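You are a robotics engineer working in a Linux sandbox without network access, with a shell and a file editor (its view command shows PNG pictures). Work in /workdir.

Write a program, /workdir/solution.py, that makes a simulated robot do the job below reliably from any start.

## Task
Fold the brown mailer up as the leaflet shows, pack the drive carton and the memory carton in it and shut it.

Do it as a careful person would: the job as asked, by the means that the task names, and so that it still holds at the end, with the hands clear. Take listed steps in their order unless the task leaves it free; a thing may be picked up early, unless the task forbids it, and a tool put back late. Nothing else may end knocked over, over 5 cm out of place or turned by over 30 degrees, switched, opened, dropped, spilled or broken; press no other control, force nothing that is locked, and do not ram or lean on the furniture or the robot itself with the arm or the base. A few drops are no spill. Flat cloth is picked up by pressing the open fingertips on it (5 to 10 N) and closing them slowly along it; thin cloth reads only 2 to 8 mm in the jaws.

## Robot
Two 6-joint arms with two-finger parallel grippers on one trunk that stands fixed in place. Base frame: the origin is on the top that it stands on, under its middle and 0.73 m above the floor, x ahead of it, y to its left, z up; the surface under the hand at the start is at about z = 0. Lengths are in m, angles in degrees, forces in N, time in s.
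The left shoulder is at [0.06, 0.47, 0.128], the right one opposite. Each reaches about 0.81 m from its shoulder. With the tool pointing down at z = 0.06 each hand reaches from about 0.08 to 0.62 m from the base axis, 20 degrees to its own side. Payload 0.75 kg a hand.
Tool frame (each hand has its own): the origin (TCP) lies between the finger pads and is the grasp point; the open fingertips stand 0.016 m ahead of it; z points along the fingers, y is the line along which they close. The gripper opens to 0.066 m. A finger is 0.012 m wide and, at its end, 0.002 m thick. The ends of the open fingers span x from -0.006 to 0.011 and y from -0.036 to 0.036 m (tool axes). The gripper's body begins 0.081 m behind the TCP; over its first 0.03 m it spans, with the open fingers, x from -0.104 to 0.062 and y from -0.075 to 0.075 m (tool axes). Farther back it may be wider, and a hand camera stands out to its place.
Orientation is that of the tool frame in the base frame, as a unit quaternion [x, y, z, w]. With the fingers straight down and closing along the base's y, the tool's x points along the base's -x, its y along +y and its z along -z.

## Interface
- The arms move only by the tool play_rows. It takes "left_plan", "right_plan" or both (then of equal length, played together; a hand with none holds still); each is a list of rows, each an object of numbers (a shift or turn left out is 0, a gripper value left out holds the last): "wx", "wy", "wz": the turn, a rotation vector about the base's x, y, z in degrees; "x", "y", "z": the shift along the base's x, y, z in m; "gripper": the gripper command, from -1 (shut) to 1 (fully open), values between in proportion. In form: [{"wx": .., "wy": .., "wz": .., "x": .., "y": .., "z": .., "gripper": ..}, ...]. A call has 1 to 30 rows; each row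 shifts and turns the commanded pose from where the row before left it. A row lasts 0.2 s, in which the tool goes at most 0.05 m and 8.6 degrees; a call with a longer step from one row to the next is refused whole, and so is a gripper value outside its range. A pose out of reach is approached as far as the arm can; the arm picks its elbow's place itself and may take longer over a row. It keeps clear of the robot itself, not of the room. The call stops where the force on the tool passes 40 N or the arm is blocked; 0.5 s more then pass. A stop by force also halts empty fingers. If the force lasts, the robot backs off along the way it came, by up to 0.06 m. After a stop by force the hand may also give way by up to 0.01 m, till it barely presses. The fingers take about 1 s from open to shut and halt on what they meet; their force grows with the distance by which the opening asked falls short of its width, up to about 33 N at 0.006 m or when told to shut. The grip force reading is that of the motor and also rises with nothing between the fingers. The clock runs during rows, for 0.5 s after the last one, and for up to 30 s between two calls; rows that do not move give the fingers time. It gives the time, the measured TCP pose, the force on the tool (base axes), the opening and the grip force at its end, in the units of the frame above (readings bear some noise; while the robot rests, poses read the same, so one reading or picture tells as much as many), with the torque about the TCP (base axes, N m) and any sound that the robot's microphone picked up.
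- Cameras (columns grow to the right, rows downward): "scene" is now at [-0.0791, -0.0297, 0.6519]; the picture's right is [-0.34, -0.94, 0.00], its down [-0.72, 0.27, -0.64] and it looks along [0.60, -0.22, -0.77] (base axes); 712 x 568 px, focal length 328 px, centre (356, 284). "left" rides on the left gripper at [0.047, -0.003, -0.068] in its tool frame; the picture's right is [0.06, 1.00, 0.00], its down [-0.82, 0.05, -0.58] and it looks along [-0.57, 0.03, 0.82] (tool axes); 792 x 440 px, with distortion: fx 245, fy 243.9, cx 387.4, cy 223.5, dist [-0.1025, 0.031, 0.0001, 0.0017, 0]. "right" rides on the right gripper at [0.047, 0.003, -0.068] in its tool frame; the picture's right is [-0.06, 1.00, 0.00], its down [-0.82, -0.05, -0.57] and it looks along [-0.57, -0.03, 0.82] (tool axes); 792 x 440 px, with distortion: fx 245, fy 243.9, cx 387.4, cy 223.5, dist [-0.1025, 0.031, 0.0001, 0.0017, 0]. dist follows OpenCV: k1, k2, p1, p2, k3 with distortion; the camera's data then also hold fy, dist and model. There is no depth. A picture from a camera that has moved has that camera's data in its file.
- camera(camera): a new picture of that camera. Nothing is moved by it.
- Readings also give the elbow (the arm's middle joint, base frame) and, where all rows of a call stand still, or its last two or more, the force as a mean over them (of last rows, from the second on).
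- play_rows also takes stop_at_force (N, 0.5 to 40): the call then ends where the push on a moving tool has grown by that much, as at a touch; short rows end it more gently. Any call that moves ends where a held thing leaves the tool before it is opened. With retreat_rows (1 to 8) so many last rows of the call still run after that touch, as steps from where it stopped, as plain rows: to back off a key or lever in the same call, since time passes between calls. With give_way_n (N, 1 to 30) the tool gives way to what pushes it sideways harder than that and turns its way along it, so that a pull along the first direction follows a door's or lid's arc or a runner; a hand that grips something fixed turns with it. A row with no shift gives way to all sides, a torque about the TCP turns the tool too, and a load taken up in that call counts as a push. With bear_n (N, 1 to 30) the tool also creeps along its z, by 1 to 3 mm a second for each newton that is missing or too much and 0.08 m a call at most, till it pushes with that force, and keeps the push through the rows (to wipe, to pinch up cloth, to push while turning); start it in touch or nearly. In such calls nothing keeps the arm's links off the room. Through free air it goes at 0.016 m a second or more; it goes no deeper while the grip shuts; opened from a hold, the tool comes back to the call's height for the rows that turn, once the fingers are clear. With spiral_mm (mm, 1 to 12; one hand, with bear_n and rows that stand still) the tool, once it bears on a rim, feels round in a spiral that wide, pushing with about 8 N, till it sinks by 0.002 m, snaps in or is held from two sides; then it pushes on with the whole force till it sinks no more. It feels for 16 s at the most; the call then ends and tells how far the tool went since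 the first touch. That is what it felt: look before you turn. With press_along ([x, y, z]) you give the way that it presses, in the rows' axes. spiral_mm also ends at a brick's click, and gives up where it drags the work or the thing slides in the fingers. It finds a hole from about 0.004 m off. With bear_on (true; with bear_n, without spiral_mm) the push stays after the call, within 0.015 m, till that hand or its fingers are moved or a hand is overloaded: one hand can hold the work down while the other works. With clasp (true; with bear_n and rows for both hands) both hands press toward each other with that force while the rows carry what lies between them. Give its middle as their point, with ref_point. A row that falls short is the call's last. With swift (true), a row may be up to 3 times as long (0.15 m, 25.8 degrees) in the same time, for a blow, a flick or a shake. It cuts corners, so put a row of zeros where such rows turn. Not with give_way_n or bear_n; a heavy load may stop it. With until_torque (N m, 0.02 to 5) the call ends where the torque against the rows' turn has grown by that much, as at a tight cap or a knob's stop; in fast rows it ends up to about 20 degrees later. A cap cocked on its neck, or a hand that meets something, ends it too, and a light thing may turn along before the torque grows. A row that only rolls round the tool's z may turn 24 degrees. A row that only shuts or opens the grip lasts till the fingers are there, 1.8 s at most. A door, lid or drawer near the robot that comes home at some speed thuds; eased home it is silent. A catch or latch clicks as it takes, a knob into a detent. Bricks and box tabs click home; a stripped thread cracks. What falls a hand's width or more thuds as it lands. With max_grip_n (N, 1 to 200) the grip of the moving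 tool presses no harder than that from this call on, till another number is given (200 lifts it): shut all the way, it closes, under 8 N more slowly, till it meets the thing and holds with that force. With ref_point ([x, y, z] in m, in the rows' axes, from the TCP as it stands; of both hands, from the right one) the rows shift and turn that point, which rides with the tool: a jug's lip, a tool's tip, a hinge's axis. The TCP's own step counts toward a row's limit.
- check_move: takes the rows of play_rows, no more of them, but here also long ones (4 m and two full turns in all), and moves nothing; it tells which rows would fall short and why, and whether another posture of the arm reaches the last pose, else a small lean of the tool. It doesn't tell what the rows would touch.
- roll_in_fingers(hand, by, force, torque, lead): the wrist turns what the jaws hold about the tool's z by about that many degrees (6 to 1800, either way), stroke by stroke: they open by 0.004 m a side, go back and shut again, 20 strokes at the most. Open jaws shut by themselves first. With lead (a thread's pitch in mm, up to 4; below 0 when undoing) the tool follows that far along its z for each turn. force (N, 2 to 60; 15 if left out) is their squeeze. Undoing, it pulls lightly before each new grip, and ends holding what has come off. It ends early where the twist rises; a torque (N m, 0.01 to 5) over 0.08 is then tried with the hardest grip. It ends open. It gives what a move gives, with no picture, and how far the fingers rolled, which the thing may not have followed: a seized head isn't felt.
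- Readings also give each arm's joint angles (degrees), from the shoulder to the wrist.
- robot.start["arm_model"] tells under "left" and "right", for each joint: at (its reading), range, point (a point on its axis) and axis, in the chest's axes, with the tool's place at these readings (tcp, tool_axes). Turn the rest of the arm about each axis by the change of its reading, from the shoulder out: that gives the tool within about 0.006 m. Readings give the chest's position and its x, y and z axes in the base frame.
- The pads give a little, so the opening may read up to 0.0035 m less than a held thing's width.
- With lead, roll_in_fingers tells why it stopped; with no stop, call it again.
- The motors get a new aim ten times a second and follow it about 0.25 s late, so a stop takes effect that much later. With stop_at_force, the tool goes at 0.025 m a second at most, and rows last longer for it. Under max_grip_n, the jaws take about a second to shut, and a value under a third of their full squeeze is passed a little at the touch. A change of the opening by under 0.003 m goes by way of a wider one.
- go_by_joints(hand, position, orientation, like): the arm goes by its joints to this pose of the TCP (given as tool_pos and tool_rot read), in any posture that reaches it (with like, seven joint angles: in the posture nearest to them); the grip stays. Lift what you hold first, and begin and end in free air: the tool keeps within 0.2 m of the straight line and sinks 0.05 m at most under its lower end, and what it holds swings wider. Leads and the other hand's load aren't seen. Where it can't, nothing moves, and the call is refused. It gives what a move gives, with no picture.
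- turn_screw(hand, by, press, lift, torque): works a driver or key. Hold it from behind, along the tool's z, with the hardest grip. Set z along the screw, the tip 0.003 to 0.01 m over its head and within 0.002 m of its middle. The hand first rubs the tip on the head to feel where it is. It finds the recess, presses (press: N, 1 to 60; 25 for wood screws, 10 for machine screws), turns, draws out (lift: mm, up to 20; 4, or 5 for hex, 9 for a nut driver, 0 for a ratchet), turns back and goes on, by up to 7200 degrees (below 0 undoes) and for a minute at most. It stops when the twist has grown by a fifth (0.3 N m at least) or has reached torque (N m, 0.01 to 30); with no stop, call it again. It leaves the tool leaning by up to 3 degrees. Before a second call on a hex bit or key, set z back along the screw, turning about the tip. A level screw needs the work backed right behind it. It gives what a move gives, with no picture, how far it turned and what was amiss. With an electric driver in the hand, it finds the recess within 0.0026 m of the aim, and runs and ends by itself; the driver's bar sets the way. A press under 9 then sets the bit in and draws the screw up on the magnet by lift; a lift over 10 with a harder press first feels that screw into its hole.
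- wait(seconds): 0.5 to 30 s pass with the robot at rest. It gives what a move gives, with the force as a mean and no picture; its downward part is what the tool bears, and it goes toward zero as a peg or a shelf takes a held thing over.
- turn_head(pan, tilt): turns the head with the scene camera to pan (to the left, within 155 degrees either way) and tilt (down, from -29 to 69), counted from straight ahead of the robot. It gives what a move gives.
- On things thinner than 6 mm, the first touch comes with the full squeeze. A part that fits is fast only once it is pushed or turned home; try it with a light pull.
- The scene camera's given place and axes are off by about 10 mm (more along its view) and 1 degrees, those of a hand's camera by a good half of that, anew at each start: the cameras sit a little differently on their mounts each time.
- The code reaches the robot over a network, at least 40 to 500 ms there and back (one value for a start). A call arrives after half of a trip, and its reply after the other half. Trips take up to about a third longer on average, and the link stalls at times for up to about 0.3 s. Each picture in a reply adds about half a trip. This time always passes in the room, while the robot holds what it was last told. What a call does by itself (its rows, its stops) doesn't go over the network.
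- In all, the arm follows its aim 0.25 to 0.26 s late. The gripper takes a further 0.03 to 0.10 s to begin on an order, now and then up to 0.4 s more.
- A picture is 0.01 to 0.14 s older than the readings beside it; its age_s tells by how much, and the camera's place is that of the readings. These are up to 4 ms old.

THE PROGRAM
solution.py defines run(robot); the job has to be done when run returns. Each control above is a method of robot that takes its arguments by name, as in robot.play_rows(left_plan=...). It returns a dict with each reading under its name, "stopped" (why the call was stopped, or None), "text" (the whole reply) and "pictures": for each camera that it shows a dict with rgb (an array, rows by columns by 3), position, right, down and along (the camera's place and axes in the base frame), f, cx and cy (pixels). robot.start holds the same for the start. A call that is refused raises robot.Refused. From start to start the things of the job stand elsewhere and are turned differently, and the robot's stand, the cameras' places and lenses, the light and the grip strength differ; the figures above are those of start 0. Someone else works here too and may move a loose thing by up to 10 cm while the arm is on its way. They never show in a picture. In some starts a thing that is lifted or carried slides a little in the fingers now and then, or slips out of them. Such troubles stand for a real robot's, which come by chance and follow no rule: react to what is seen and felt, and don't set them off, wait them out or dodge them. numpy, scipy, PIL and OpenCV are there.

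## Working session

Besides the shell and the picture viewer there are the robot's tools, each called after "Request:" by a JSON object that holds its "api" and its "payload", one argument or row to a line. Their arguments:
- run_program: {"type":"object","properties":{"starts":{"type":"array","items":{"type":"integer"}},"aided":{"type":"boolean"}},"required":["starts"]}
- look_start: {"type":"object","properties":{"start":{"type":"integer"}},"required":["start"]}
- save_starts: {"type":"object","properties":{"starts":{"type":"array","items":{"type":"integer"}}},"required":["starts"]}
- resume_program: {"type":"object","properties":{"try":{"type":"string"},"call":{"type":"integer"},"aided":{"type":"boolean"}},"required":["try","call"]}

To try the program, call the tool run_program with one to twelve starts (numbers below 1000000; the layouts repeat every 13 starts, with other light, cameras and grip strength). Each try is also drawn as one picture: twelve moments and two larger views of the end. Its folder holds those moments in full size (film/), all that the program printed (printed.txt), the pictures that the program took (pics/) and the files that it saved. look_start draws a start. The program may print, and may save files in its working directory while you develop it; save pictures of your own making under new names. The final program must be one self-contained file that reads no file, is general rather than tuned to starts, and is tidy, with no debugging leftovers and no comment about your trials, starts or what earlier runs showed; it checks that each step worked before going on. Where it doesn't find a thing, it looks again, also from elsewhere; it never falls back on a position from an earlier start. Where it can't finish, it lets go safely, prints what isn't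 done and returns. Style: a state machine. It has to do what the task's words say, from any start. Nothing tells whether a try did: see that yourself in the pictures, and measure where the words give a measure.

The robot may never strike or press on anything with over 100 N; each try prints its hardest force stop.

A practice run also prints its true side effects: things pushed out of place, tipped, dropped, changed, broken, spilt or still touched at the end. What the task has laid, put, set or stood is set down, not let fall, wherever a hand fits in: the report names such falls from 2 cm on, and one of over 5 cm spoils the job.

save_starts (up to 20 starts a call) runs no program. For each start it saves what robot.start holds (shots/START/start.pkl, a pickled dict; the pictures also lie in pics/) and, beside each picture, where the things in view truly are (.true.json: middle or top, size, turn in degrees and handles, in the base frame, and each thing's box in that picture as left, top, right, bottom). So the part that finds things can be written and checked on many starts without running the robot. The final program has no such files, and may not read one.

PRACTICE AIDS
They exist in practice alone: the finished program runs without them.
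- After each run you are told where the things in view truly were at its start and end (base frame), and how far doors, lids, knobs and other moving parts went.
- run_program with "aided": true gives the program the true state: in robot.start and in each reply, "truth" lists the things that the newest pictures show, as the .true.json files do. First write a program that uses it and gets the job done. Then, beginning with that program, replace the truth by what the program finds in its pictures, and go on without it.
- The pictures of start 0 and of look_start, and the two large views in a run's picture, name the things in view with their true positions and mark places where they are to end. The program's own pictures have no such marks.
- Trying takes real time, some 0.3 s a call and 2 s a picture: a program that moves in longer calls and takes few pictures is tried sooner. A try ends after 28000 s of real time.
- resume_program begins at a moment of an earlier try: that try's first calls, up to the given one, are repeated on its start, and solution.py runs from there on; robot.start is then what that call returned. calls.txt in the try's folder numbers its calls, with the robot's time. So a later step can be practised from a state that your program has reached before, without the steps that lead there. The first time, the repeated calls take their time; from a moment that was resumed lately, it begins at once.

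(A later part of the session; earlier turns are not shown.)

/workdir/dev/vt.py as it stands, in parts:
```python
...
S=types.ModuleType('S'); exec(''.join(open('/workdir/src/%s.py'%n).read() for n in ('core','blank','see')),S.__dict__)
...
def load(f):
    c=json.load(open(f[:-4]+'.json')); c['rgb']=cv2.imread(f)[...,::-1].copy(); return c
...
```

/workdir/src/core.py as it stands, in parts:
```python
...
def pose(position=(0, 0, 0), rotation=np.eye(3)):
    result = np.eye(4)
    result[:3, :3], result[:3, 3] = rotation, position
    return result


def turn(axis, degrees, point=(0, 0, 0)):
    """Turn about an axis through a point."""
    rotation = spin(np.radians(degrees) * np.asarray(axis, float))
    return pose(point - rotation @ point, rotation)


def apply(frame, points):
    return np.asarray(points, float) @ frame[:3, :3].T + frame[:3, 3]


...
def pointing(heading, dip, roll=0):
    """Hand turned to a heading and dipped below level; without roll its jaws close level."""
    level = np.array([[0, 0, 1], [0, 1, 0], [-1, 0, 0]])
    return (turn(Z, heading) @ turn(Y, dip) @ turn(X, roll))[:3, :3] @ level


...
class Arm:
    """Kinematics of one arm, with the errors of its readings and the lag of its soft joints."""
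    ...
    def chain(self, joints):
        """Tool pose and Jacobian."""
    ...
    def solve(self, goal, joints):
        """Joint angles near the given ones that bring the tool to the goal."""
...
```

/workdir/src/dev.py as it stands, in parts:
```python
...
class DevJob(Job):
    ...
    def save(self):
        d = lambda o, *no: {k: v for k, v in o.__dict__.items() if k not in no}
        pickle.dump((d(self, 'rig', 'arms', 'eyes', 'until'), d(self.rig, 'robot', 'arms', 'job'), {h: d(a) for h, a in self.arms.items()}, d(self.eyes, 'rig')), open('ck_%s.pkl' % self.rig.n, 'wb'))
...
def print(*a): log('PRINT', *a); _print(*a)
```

View /workdir/runs/084_start0/film.png

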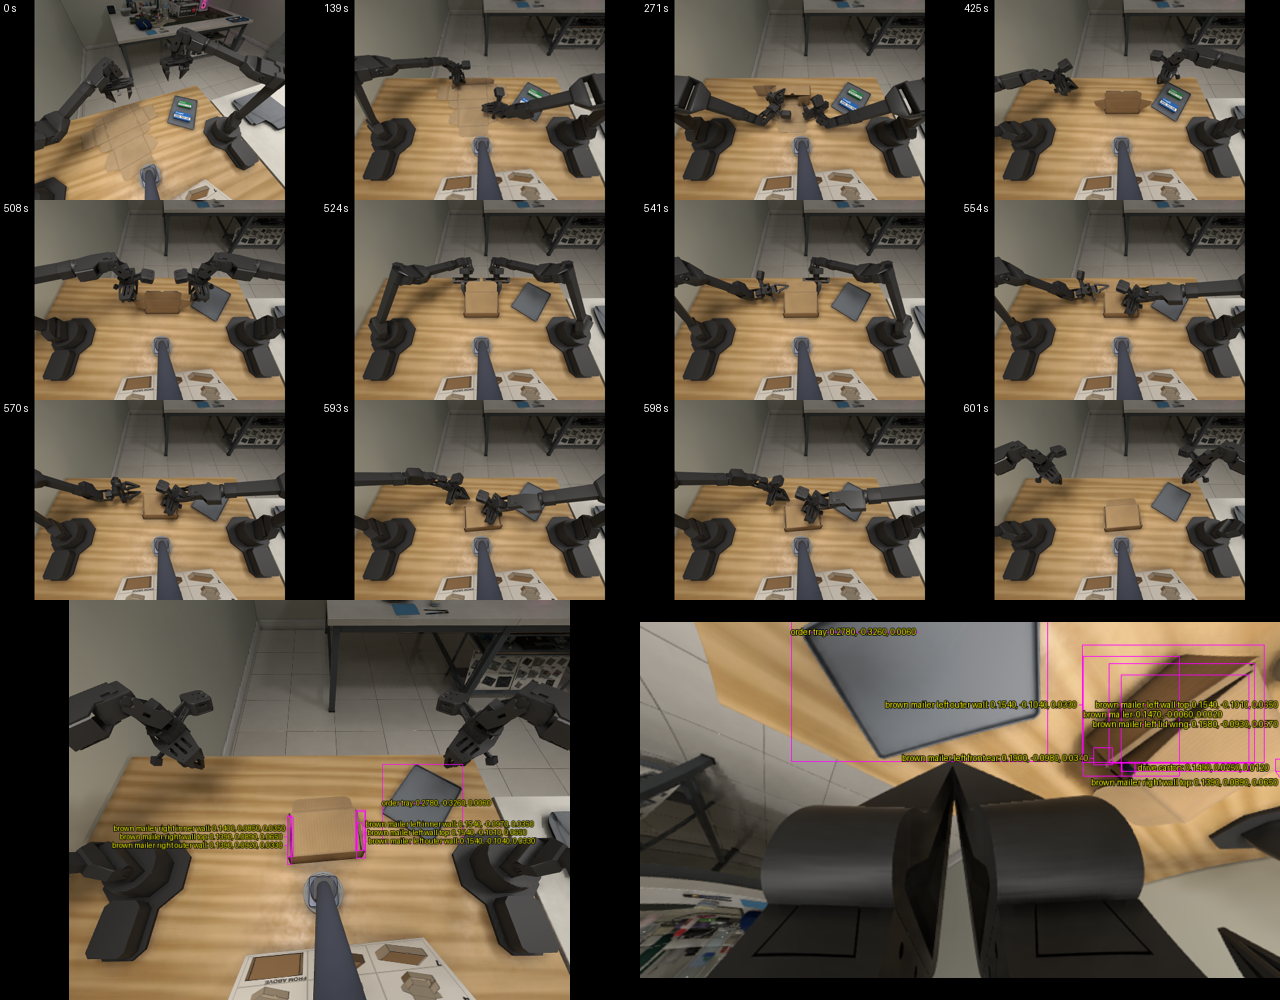

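```bash
cd /workdir && f(){ sed -E 's/  */ /g; s/\[ /[/g'; }; for s in 4 6 8; do echo "### $s"; sed -n '/== lay_back/,$p' runs/084_start$s/log.txt | f | cut -c1-170; done; echo '### 0'; sed -n '/== lay_back/,/== hand_over/p' runs/084_start0/log.txt | head -34 | f | cut -c1-170
```

```text
### 4
102 == lay_back clock 232
103 mv lay_back+3 L[92 37 97] e[-3 0 -6] r[0 0 0] F[11 -12 1] o1.9/23
104 mv lay_back+4 L[28 38 81] e[-4 -2 2] r[-1 1 -1] F[6 -2 4] o1.9/23
105 mv lay_back+5 L[52 39 17] e[10 -3 2] r[-1 -1 0] F[14 1 0] o2.3/23
106 look lay_back+6 fit 1.23 (403 55 y1.6 t82 l-0 r1) err [0 0 0] [0 0 -1] F=88/87 B=82/82
107 mv lay_back+9 L[65 42 18] e[12 -5 2] r[-1 -1 1] F[-2 4 1] o2.3/23
108 mv lay_back+9 L[64 41 21] e[17 -5 1] r[-2 -2 1] F[17 -4 -2] o2.3/23
109 look lay_back+9 fit 1.25 (403 54 y1.4 t78 l-1 r0) err [0 0 0] [0 0 0] F=82/81 B=78/78
109 == raise_side clock 247
110 mv raise_side+9 R[35 -200 -25] e[0 0 0] F[5 1 -1] o0.0
111 mv raise_side+11 R[40 -105 83] e[3 2 -3] F[1 -8 5] o0.0
112 mv raise_side+13 R[29 -176 72] e[-6 -1 2] F[-3 9 -10] o0.0
113 look raise_side+14 fit 1.22 (402 55 y1.7 t78 l-0 r1) err [0 0 1] [1 1 -1] r.S=44/46
114 mv raise_side+17 L[53 44 49] e[17 -6 5] r[-2 -2 1] F[20 -5 0] o2.7/23
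115 look raise_side+17 fit 1.12 (401 54 y1.5 t91 l1 r1) err [0 -1 2] [0 0 -1] F=89/80 B=91/90 r.be=87/87 r.S=40/46
115 == roll_inner clock 265
117 mv roll_inner+6 R[-4 -191 44] e[1 1 2] F[8 1 -1] o50.0
118 mv roll_inner+9 R[-5 -124 57] e[0 -4 -6] F[13 -35 6] o47.0
119 look roll_inner+10 fit 1.08 (405 60 y-3.4 t90 l0 r1) err [0 -1 0] [2 1 -1] F=91/81 r.S=70/84 r.in=-3/3
120 !! roll_inner+11 stopped in row 4 (right hand): the force on the tool passed its limit at 40 N []
121 !! roll_inner+11 stopped in row 7 (right hand): the force on the tool passed its limit at 40 N []
PRINT roll_inner: a hand does not get where it should: stopped in row 7 (right hand): the force on the tool passed its limit at 40 N
121 == end clock 281
### 6
111 == lay_back clock 230
112 mv lay_back+3 L[82 44 97] e[-1 0 -7] r[0 1 0] F[10 -12 -1] o2.0/32
113 mv lay_back+4 L[25 39 79] e[-3 -4 1] r[-2 1 -1] F[8 -2 4] o2.1/33
114 mv lay_back+5 L[51 39 20] e[14 -5 3] r[-2 -1 2] F[20 0 2] o2.0/33
115 look lay_back+6 fit 1.19 (382 54 y0.4 t72 l-1 r0) err [-2 0 1] [0 0 0] B=72/72
116 mv lay_back+9 L[59 43 44] e[10 -5 5] r[-2 -1 0] F[2 -2 -3] o2.0/33
117 mv lay_back+9 L[62 42 25] e[17 -5 3] r[-2 -2 0] F[19 4 1] o1.8/33
118 look lay_back+9 fit 1.19 (382 54 y0.4 t78 l-1 r0) err [-1 -1 1] [0 0 0] F=87/85 B=78/78
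118 == raise_side clock 244
120 mv raise_side+9 R[34 -199 -25] e[-1 1 0] F[5 2 -4] o0.4
121 mv raise_side+11 R[41 -107 84] e[4 -1 -3] F[-3 -11 8] o0.4
122 mv raise_side+13 R[28 -175 74] e[-7 0 4] F[-2 11 -11] o0.4
123 look raise_side+14 fit 1.18 (382 54 y0.5 t78 l-0 r1) err [0 -1 1] [1 0 0] r.S=46/47
124 mv raise_side+17 L[51 44 52] e[16 -5 4] r[-2 -1 1] F[20 -2 2] o1.8/34
125 look raise_side+17 fit 1.01 (381 55 y0.7 t86 l-0 r0) err [2 0 -2] [1 4 0] F=92/90 B=90/85 r.be=85/87 r.S=39/47
126 mv raise_side+17 L[56 43 41] e[17 -5 1] r[-2 -1 1] F[24 10 -1] o1.8/33
127 look raise_side+17 fit 1.10 (381 55 y0.3 t92 l0 r0) err [0 -1 1] [0 1 -1] r.be=88/87
127 == roll_inner clock 264
131 mv roll_inner+6 R[-2 -190 39] e[3 2 -3] F[-13 1 3] o48.4
132 !! roll_inner+9 stopped in row 7 (right hand): the force on the tool passed its limit at 40 N []
133 mv roll_inner+9 R[-5 -128 60] e[1 -8 -3] F[9 -30 2] o48.3
134 look roll_inner+10 fit 1.19 (381 52 y-6.1 t92 l-0 r0) err [-1 1 0] [1 1 -1] r.S=74/93 r.top=-3/0 r.in=-8/0
135 !! roll_inner+11 stopped in row 6 (right hand): the force on the tool passed its limit at 40 N []
136 !! roll_inner+11 stopped in row 4 (right hand): the force on the tool passed its limit at 40 N []
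PRINT roll_inner: a hand does not get where it should: stopped in row 4 (right hand): the force on the tool passed its limit at 40 N
136 == end clock 282
### 8
101 == lay_back clock 215
102 mv lay_back+3 L[93 34 100] e[-3 -1 -5] r[0 1 0] F[11 -11 0] o1.9/31
103 mv lay_back+4 L[32 36 84] e[0 -3 4] r[-1 1 -1] F[6 -2 3] o1.9/31
104 mv lay_back+5 L[52 36 18] e[10 -4 2] r[-2 -1 1] F[12 3 0] o1.9/31
105 look lay_back+6 fit 1.24 (406 54 y1.5 t83 l0 r1) err [1 -1 0] [0 1 0] F=86/85 B=83/83
106 mv lay_back+8 L[60 41 26] e[13 -5 2] r[-2 -1 1] F[13 -4 -1] o1.9/31
107 mv lay_back+8 L[60 40 26] e[15 -5 2] r[-2 -2 1] F[15 -2 1] o1.9/31
108 mv lay_back+9 L[65 39 19] e[17 -6 0] r[-1 -1 1] F[-1 4 2] o1.9/31
109 mv lay_back+9 L[62 39 22] e[21 -7 1] r[-2 -3 1] F[17 -2 -2] o2.0/31
110 look lay_back+9 fit 1.25 (405 53 y1.4 t77 l-0 r0) err [0 0 0] [0 1 0] B=78/77
110 == raise_side clock 232
111 mv raise_side+9 R[33 -201 -25] e[-2 -1 0] F[7 2 -4] o0.0
112 mv raise_side+11 R[38 -106 83] e[1 1 -3] F[-3 -14 11] o0.0
113 mv raise_side+13 R[31 -176 73] e[-4 -1 3] F[-1 10 -12] o0.0
114 look raise_side+14 fit 1.23 (405 53 y1.5 t77 l-0 r1) err [0 -1 0] [1 1 -1] r.S=46/47
115 mv raise_side+17 L[48 42 55] e[22 -7 5] r[-2 -2 1] F[21 -3 1] o2.2/31
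116 look raise_side+17 fit 1.09 (405 53 y1.5 t90 l-0 r0) err [0 0 -1] [0 1 0] F=90/82 B=91/90 r.be=87/87 r.S=38/47
116 == roll_inner clock 248
118 mv roll_inner+6 R[-5 -192 43] e[0 0 1] F[6 3 -1] o49.3
119 !! roll_inner+9 stopped in row 7 (right hand): the force on the tool passed its limit at 40 N []
120 !! roll_inner+9 stopped in row 4 (left hand): the force on the tool passed its limit at 40 N []
PRINT roll_inner: a hand does not get where it should: stopped in row 4 (left hand): the force on the tool passed its limit at 40 N
120 == end clock 261
### 0
104 == lay_back clock 224
105 mv lay_back+3 L[99 39 96] e[-3 -4 -5] r[0 1 -1] F[13 -12 0] o1.8/33
106 mv lay_back+4 L[21 34 83] e[-15 -7 5] r[-2 3 -4] F[7 -2 4] o1.8/33
107 mv lay_back+5 L[50 34 24] e[6 -8 11] r[-4 2 -1] F[18 -1 -2] o1.9/32
108 look lay_back+6 fit 1.20 (377 47 y-0.2 t74 l1 r0) err [1 -1 0] [1 0 0] B=74/74 r.fe=84/82
109 mv lay_back+9 L[59 44 38] e[5 -9 14] r[-4 1 -2] F[4 3 0] o1.9/33
110 mv lay_back+9 L[63 43 21] e[12 -9 12] r[-4 1 -1] F[23 0 0] o1.8/33
111 look lay_back+9 fit 1.16 (376 46 y-0.5 t79 l1 r0) err [1 -1 0] [0 0 0] F=83/82 B=79/79
111 == raise_side clock 238
114 mv raise_side+9 R[36 -201 -24] e[1 -1 1] F[-1 9 -13] o0.1
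115 mv raise_side+11 R[43 -107 87] e[6 0 1] F[-1 -11 7] o0.1
116 mv raise_side+13 R[33 -173 70] e[-2 2 0] F[-2 11 -10] o0.1
117 look raise_side+14 fit 1.15 (376 47 y-0.5 t79 l1 r0) err [1 -1 0] [1 0 0] r.S=43/45
118 mv raise_side+17 L[52 44 46] e[10 -9 11] r[-4 1 -2] F[23 -1 1] o2.1/33
119 look raise_side+17 fit 1.09 (374 46 y-0.5 t90 l2 r1) err [2 -2 2] [0 0 -1] F=89/89 B=90/91 r.S=39/45
119 == roll_inner clock 256
122 mv roll_inner+6 R[-6 -194 42] e[-1 -2 0] F[-10 9 -4] o49.3
123 mv roll_inner+9 R[-7 -122 61] e[-2 -2 -2] F[7 -13 1] o49.1
124 look roll_inner+10 fit 1.20 (376 47 y-0.3 t90 l1 r0) err [1 -1 1] [1 1 0] r.fe=89/90 r.be=89/90 r.S=84/86 r.top=7/4 r.in=5/6
125 mv roll_inner+11 R[-9 -77 62] e[-4 0 3] F[5 -6 3] o51.2
126 look roll_inner+12 fit 1.16 (376 47 y-0.4 t90 l1 r0) err [0 -1 0] [1 1 0] r.S=90/91 r.top=72/67 r.in=10/17
127 mv roll_inner+13 R[-16 -80 39] e[-4 2 9] F[7 -16 8] o37.0
128 look roll_inner+14 fit 1.16 (377 49 y0.2 t90 l0 r1) err [1 -1 0] [1 0 -1] r.top=100/78 r.in=29/38
132 mv roll_inner+15 R[-18 -87 12] e[0 2 0] F[-6 26 10] o24.4
133 mv roll_inner+16 R[-19 -102 22] e[-1 -7 -10] F[-7 18 1] o12.5
134 look roll_inner+17 fit 1.22 (378 44 y2.6 t91 l0 r0) err [0 -3 0] [0 1 -1] l.S=-4/0 r.top=71/78 r.in=110/100
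135 mv seat_tabs+3 R[-19 -93 27] e[-1 -7 -9] F[-2 22 0] o8.7/32
136 mv seat_tabs+4 R[-19 -93 27] e[-1 -7 -9] F[0 18 -1] o9.0/12
137 !! seat_tabs+6 ['heard: click, click']
137 mv seat_tabs+6 R[-19 -97 27] e[0 2 -1] F[4 -3 9] o21.1
138 !! seat_tabs+8 stopped in row 5 (right hand): the held thing left the tool []
139 mv seat_tabs+8 R[-19 -100 14] e[0 -7 -12] F[-4 16 2] o20.3
139 == hand_over clock 296
163 == lay_back clock 346
```

```bash
cd /workdir && f(){ sed -E 's/  */ /g; s/\[ /[/g'; }; cat runs/084_start2/log.txt | f | cut -c1-200; tail -32 runs/084_start1/log.txt | f | cut -c1-150; python3 - <<'E'
from PIL import Image
import glob
a=Image.open('/workdir/runs/084_start2/film.png').crop((0,600,640,1000)); b=Image.open('/workdir/runs/084_start1/film.png').crop((0,600,1280,1000))
W=Image.new('RGB',(1280,800)); W.paste(a,(0,0)); W.paste(Image.open(sorted(glob.glob('/workdir/runs/084_start2/pics/*scene.png'))[-1]).resize((501,400)),(640,0)); W.paste(b,(0,400)); W.save('/workdir/pics/a.png')
E
```

```text
0 == survey clock 0
1 mv survey+2 L[-11 259 197] e[-1 -1 7] F[9 -6 5] o65.9 R[-10 -342 189] e[0 -2 -1] F[10 6 6] o66.0
4 !! survey+16 stopped in row 12 (left hand): the arm was blocked (upper arm on something outside) []
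5 !! survey+16 stopped in row 3 (left hand): the arm was blocked (upper arm on something outside) []
6 !! survey+16 stopped in row 2 (left hand): the arm was blocked (upper arm on something outside) []
7 !! survey+16 stopped in row 3 (left hand): the arm was blocked (upper arm on something outside) []
PRINT survey: a hand does not get where it should: stopped in row 3 (left hand): the arm was blocked (upper arm on something outside); the commanded pose is now the measured one
cal [0. 0. 0. 0. 0. 0.] [0. 0. 0. 0. 0. 0.] (280 40 y0.0 t0 l0 r0) (324 54 y-15.7 t0 l0 r0)
7 == end clock 15
162 look lay_back+12 fit 1.27 (399 -1 y0.5 t86 l-1 r-0) err [0 1 0] [0 1 0]
162 == raise_side clock 396
164 mv raise_side+9 L[35 198 -25] e[0 -2 0] F[-3 7 14] o0.0
165 mv raise_side+11 L[38 106 85] e[1 -1 -1] F[-1 12 9] o0.0
166 mv raise_side+13 L[32 175 74] e[-3 0 4] F[-3 -10 -11] o0.0
167 look raise_side+14 fit 1.24 (399 0 y1.1 t86 l-1 r-0) err [0 1 -1] [1 1 0] l.fe=81/87 l.S=44/43
168 mv raise_side+17 R[-8 -98 15] e[8 2 2] r[0 -1 -1] F[9 3 0] o8.1/34
169 mv raise_side+17 R[-9 -97 11] e[13 2 1] r[0 -1 -1] F[14 -4 4] o8.1/33
170 look raise_side+17 fit 1.24 (401 -0 y0.6 t90 l-1 r-0) err [0 2 0] [1 0 0] B=90/89
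170 == roll_inner clock 415
171 mv roll_inner+6 L[-4 194 41] e[1 2 -1] F[10 -1 -3] o49.2
172 mv roll_inner+9 L[-5 121 60] e[0 1 -3] F[8 11 2] o49.0
173 look roll_inner+10 fit 1.25 (401 -1 y0.3 t90 l-1 r-0) err [0 0 0] [0 0 0] l.fe=90/90 l.be=90/90 l.S=89/88
174 mv roll_inner+11 L[-6 78 57] e[-1 1 -2] F[6 14 2] o51.0
175 look roll_inner+12 fit 1.23 (402 -1 y-0.7 t89 l-1 r-0) err [0 2 0] [1 1 0] l.top=76/69 l.in=10/20
176 mv roll_inner+13 L[-12 81 31] e[-1 -1 1] F[7 15 8] o34.3
177 look roll_inner+14 fit 1.27 (411 -7 y-4.4 t89 l-1 r1) err [0 2 0] [1 1 -1] l.top=91/78 l.in=34/38
178 !! roll_inner+15 stopped in row 5 (left hand): the held thing left the tool []
182 mv roll_inner+15 L[-18 88 13] e[0 -1 1] F[3 -14 0] o23.6
183 mv roll_inner+16 L[-19 97 31] e[-1 2 -1] F[-9 -21 -8] o10.8/4
184 look roll_inner+17 fit 1.26 (408 -2 y-2.6 t90 l-1 r0) err [-1 0 0] [0 0 0] l.top=70/78 l.in=108/100
185 mv seat_tabs+3 L[-18 96 25] e[-1 4 0] F[-3 -18 -3] o8.5/24
186 mv seat_tabs+4 L[-18 96 25] e[-1 4 0] F[-3 -17 -3] o8.5/25
187 !! seat_tabs+6 ['heard: click, click']
187 mv seat_tabs+6 L[-15 100 29] e[3 -3 2] F[2 12 6] o15.5
188 mv seat_tabs+8 L[-20 103 22] e[-2 7 -3] F[-9 -16 -2] o20.1
188 == set_down clock 460
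189 mv set_down+2 L[14 98 87] e[-1 0 -3] F[-13 -22 -9] o25.1
190 !! set_down+3 stopped in row 3 (left hand): the force on the tool passed its limit at 40 N []
191 !! set_down+3 stopped in row 3 (left hand): the force on the tool passed its limit at 40 N []
PRINT set_down: a hand does not get where it should: stopped in row 3 (left hand): the force on the tool passed its limit at 40 N
191 == end clock 465
```

View /workdir/pics/a.png

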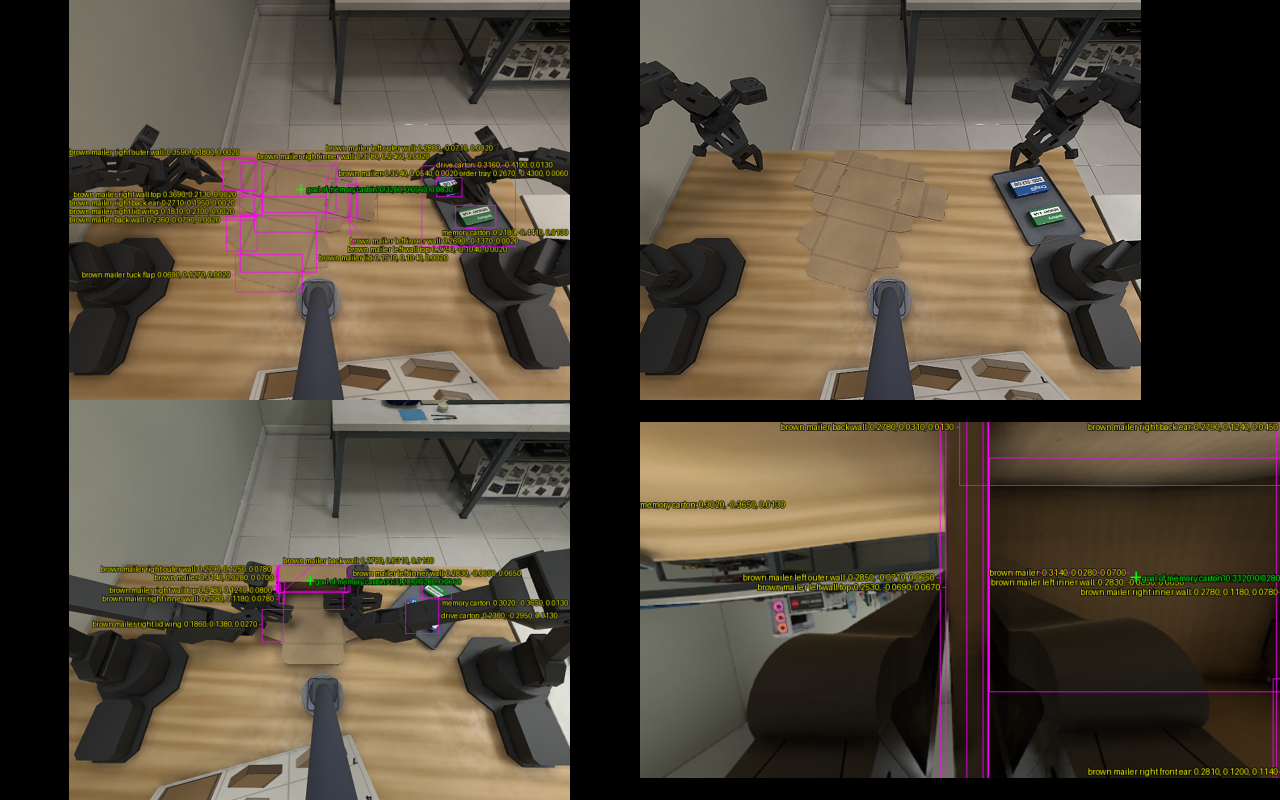

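```bash
cd /workdir && ls runs/084_start1/film/ | tr '\n' ' '; tail -4 runs/084_start1/calls.txt; python3 - <<'E'
from PIL import Image
import glob
fs=sorted(glob.glob('/workdir/runs/084_start1/film/*'))
ims=[Image.open(f).convert('RGB') for f in [sorted(glob.glob('/workdir/runs/084_start1/pics/*scene.png'))[-1]]+fs[-3:]]
print([i.size for i in ims])
W=Image.new('RGB',(1400,900))
for j,im in enumerate(ims): W.paste(im.crop((200,170,480,350)).resize((700,450),Image.LANCZOS),(700*(j%2),450*(j//2)))
W.save('/workdir/pics/a.png')
E
```

```text
00_0s.png 01_36s.png 02_88s.png 03_109s.png 04_134s.png 05_197s.png 06_263s.png 07_324s.png 08_359s.png 09_396s.png 10_431s.png 11_465s.png 188 459.7 s play_rows
189 461.7 s play_rows
190 463.2 s play_rows
191 464.6 s play_rows
[(712, 568), (640, 400), (640, 400), (640, 400)]
```

View /workdir/pics/a.png

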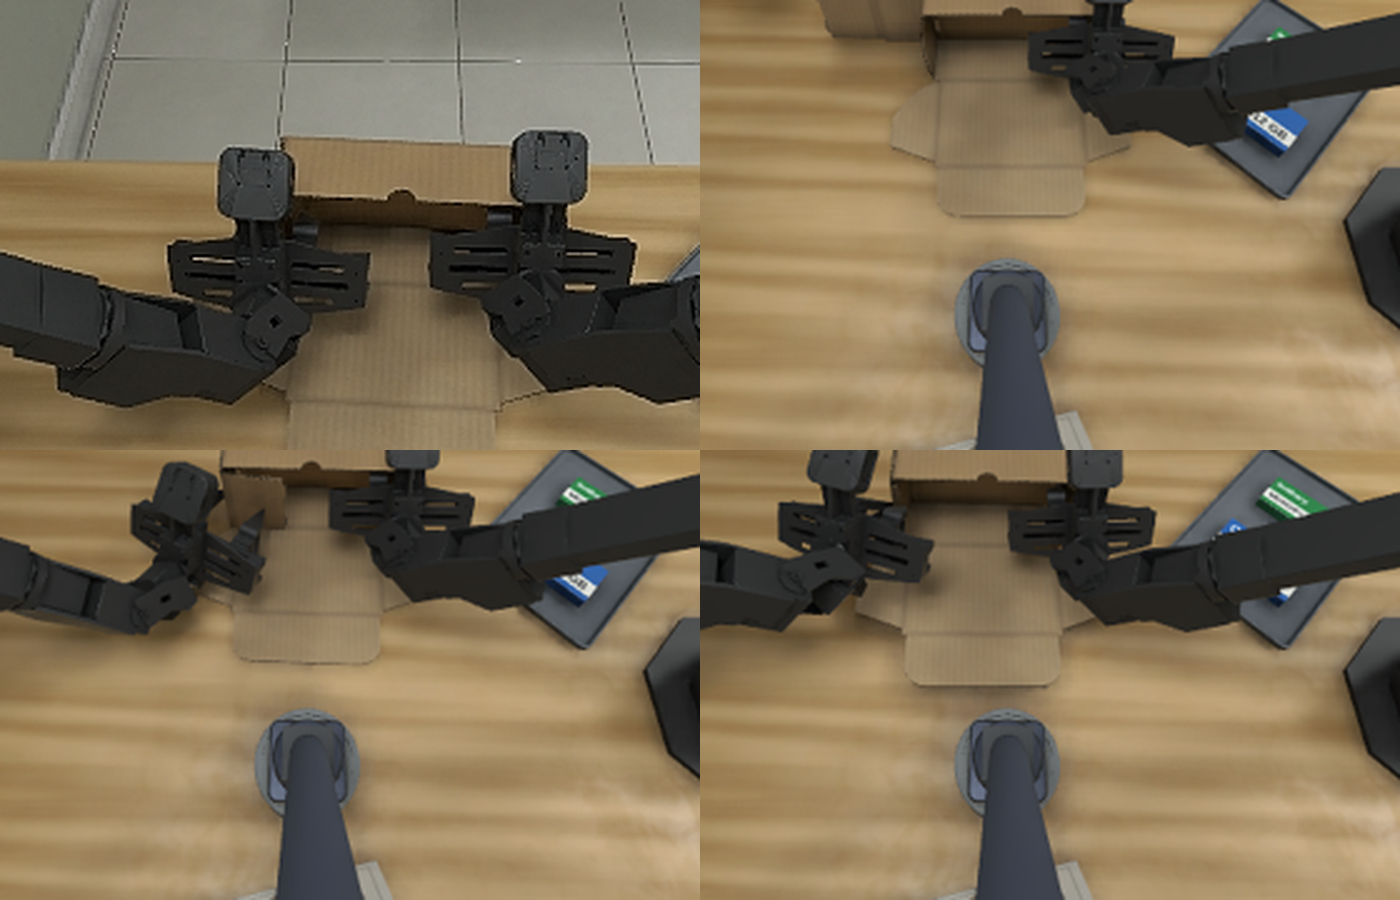

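```bash
cd /workdir && cat > dev/fj.py <<'E'
import sys; sys.path.insert(0,'/workdir/dev')
from vt import *
st=pickle.load(open('/workdir/shots/2/start.pkl','rb')); a=S.Arm('left',st)
print(st['arm_model']['left']['point'])
def placed(p,r): return S.pose(np.array(p)/1000-r@S.TIP,r)
q=a.read_joints
def elbow(q):
    f=S.turn(a.axes[0],np.degrees(q[0]-a.zero[0]),a.points[0])@S.turn(a.axes[1],np.degrees(q[1]-a.zero[1]),a.points[1]); return S.apply(f,a.points[2])
for p,b in (((270,300,190),(-40,80)),((220,230,150),(-60,50,-80)),((320,100,100),(-10,90,-70)),((370,230,140),(-130,55,-80)),((360,220,140),(-90,45,30)),((170,90,150),(-80,55,40)),((230,210,110),(-30,50,100)),((270,300,190),(-40,80)),((330,98,41),(0,28)),((255,98,74),(-5,30)),((248,125,79),(-12,35)),((241,150,84),(-20,40)),((241,230,119),(-50,55))):
    q=a.solve(placed(p,S.pointing(*b)),q); J=a.chain(q)[1]; M=np.linalg.inv(J.T)[:3]
    print(p,b,np.degrees(q).round(),'elbow',(elbow(q)*1e3).round(),'N/Nm',np.linalg.norm(M,axis=0).round(1))
E
python3 dev/fj.py
```

```text
[[0.06, 0.47, -0.048], [0.06, 0.47, 0.0], [0.06, 0.47, 0.0], [0.1622, 0.2643, 0.202], [0.2483, 0.0909, 0.2522], [0.2913, 0.0042, 0.2773], [0.2906, 0.0056, 0.1726]]
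(270, 300, 190) (-40, 80) [ 39. -23. 118.   0.  75.  -1.] elbow [ 11. 510. 427.] N/Nm [4.2 3.4 4.1 0.8 3.5 4.4]
(220, 230, 150) (-60, 50, -80) [ 52. -38. 144.  10.  34.  66.] elbow [-24. 577. 402.] N/Nm [ 6.6  4.5  3.6  7.5  4.6 11.3]
(320, 100, 100) (-10, 90, -70) [ 55.  20.  84.   0.  76. 114.] elbow [153. 340. 389.] N/Nm [2.2 3.4 5.6 0.  3.5 2.2]
(370, 230, 140) (-130, 55, -80) [ 21.  14.  93.  33.  87. -35.] elbow [183. 424. 404.] N/Nm [2.4 3.3 5.1 0.6 3.1 2.7]
(360, 220, 140) (-90, 45, 30) [  18.   -2.  119.   52.   59. -128.] elbow [105. 455. 430.] N/Nm [3.2 3.4 4.1 1.7 3.1 3.8]
(170, 90, 150) (-80, 55, 40) [ 72. -12. 123.   8.  35. -54.] elbow [ 58. 476. 434.] N/Nm [3.6 3.5 4.  3.6 3.6 6. ]
(230, 210, 110) (-30, 50, 100) [ 76. -22. 143. -47.  39. -22.] elbow [ 46. 527. 428.] N/Nm [5.  4.4 3.6 4.1 4.4 7. ]
(270, 300, 190) (-40, 80) [ 39. -23. 118.   0.  75.  -1.] elbow [ 11. 510. 427.] N/Nm [4.2 3.4 4.1 0.8 3.5 4.4]
(330, 98, 41) (0, 28) [ 78.  26. 113. -79.  61. 133.] elbow [ 99. 290. 372.] N/Nm [2.6 3.3 4.2 2.6 1.8 3.8]
(255, 98, 74) (-5, 30) [ 88.  17. 118. -72.  65. 129.] elbow [ 64. 325. 398.] N/Nm [2.8 3.4 4.1 2.3 2.2 3.7]
(248, 125, 79) (-12, 35) [ 87.   7. 128. -72.  56. 125.] elbow [ 65. 373. 418.] N/Nm [3.2 3.7 3.9 3.  2.5 4.4]
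(241, 150, 84) (-20, 40) [ 84.  -2. 136. -71.  47. 116.] elbow [ 65. 423. 430.] N/Nm [3.8 4.  3.7 4.  2.9 5.4]
(241, 230, 119) (-50, 55) [ 55. -29. 143.  -5.  31.   9.] elbow [  6. 548. 419.] N/Nm [5.6 4.4 3.6 6.1 4.5 9.8]
```

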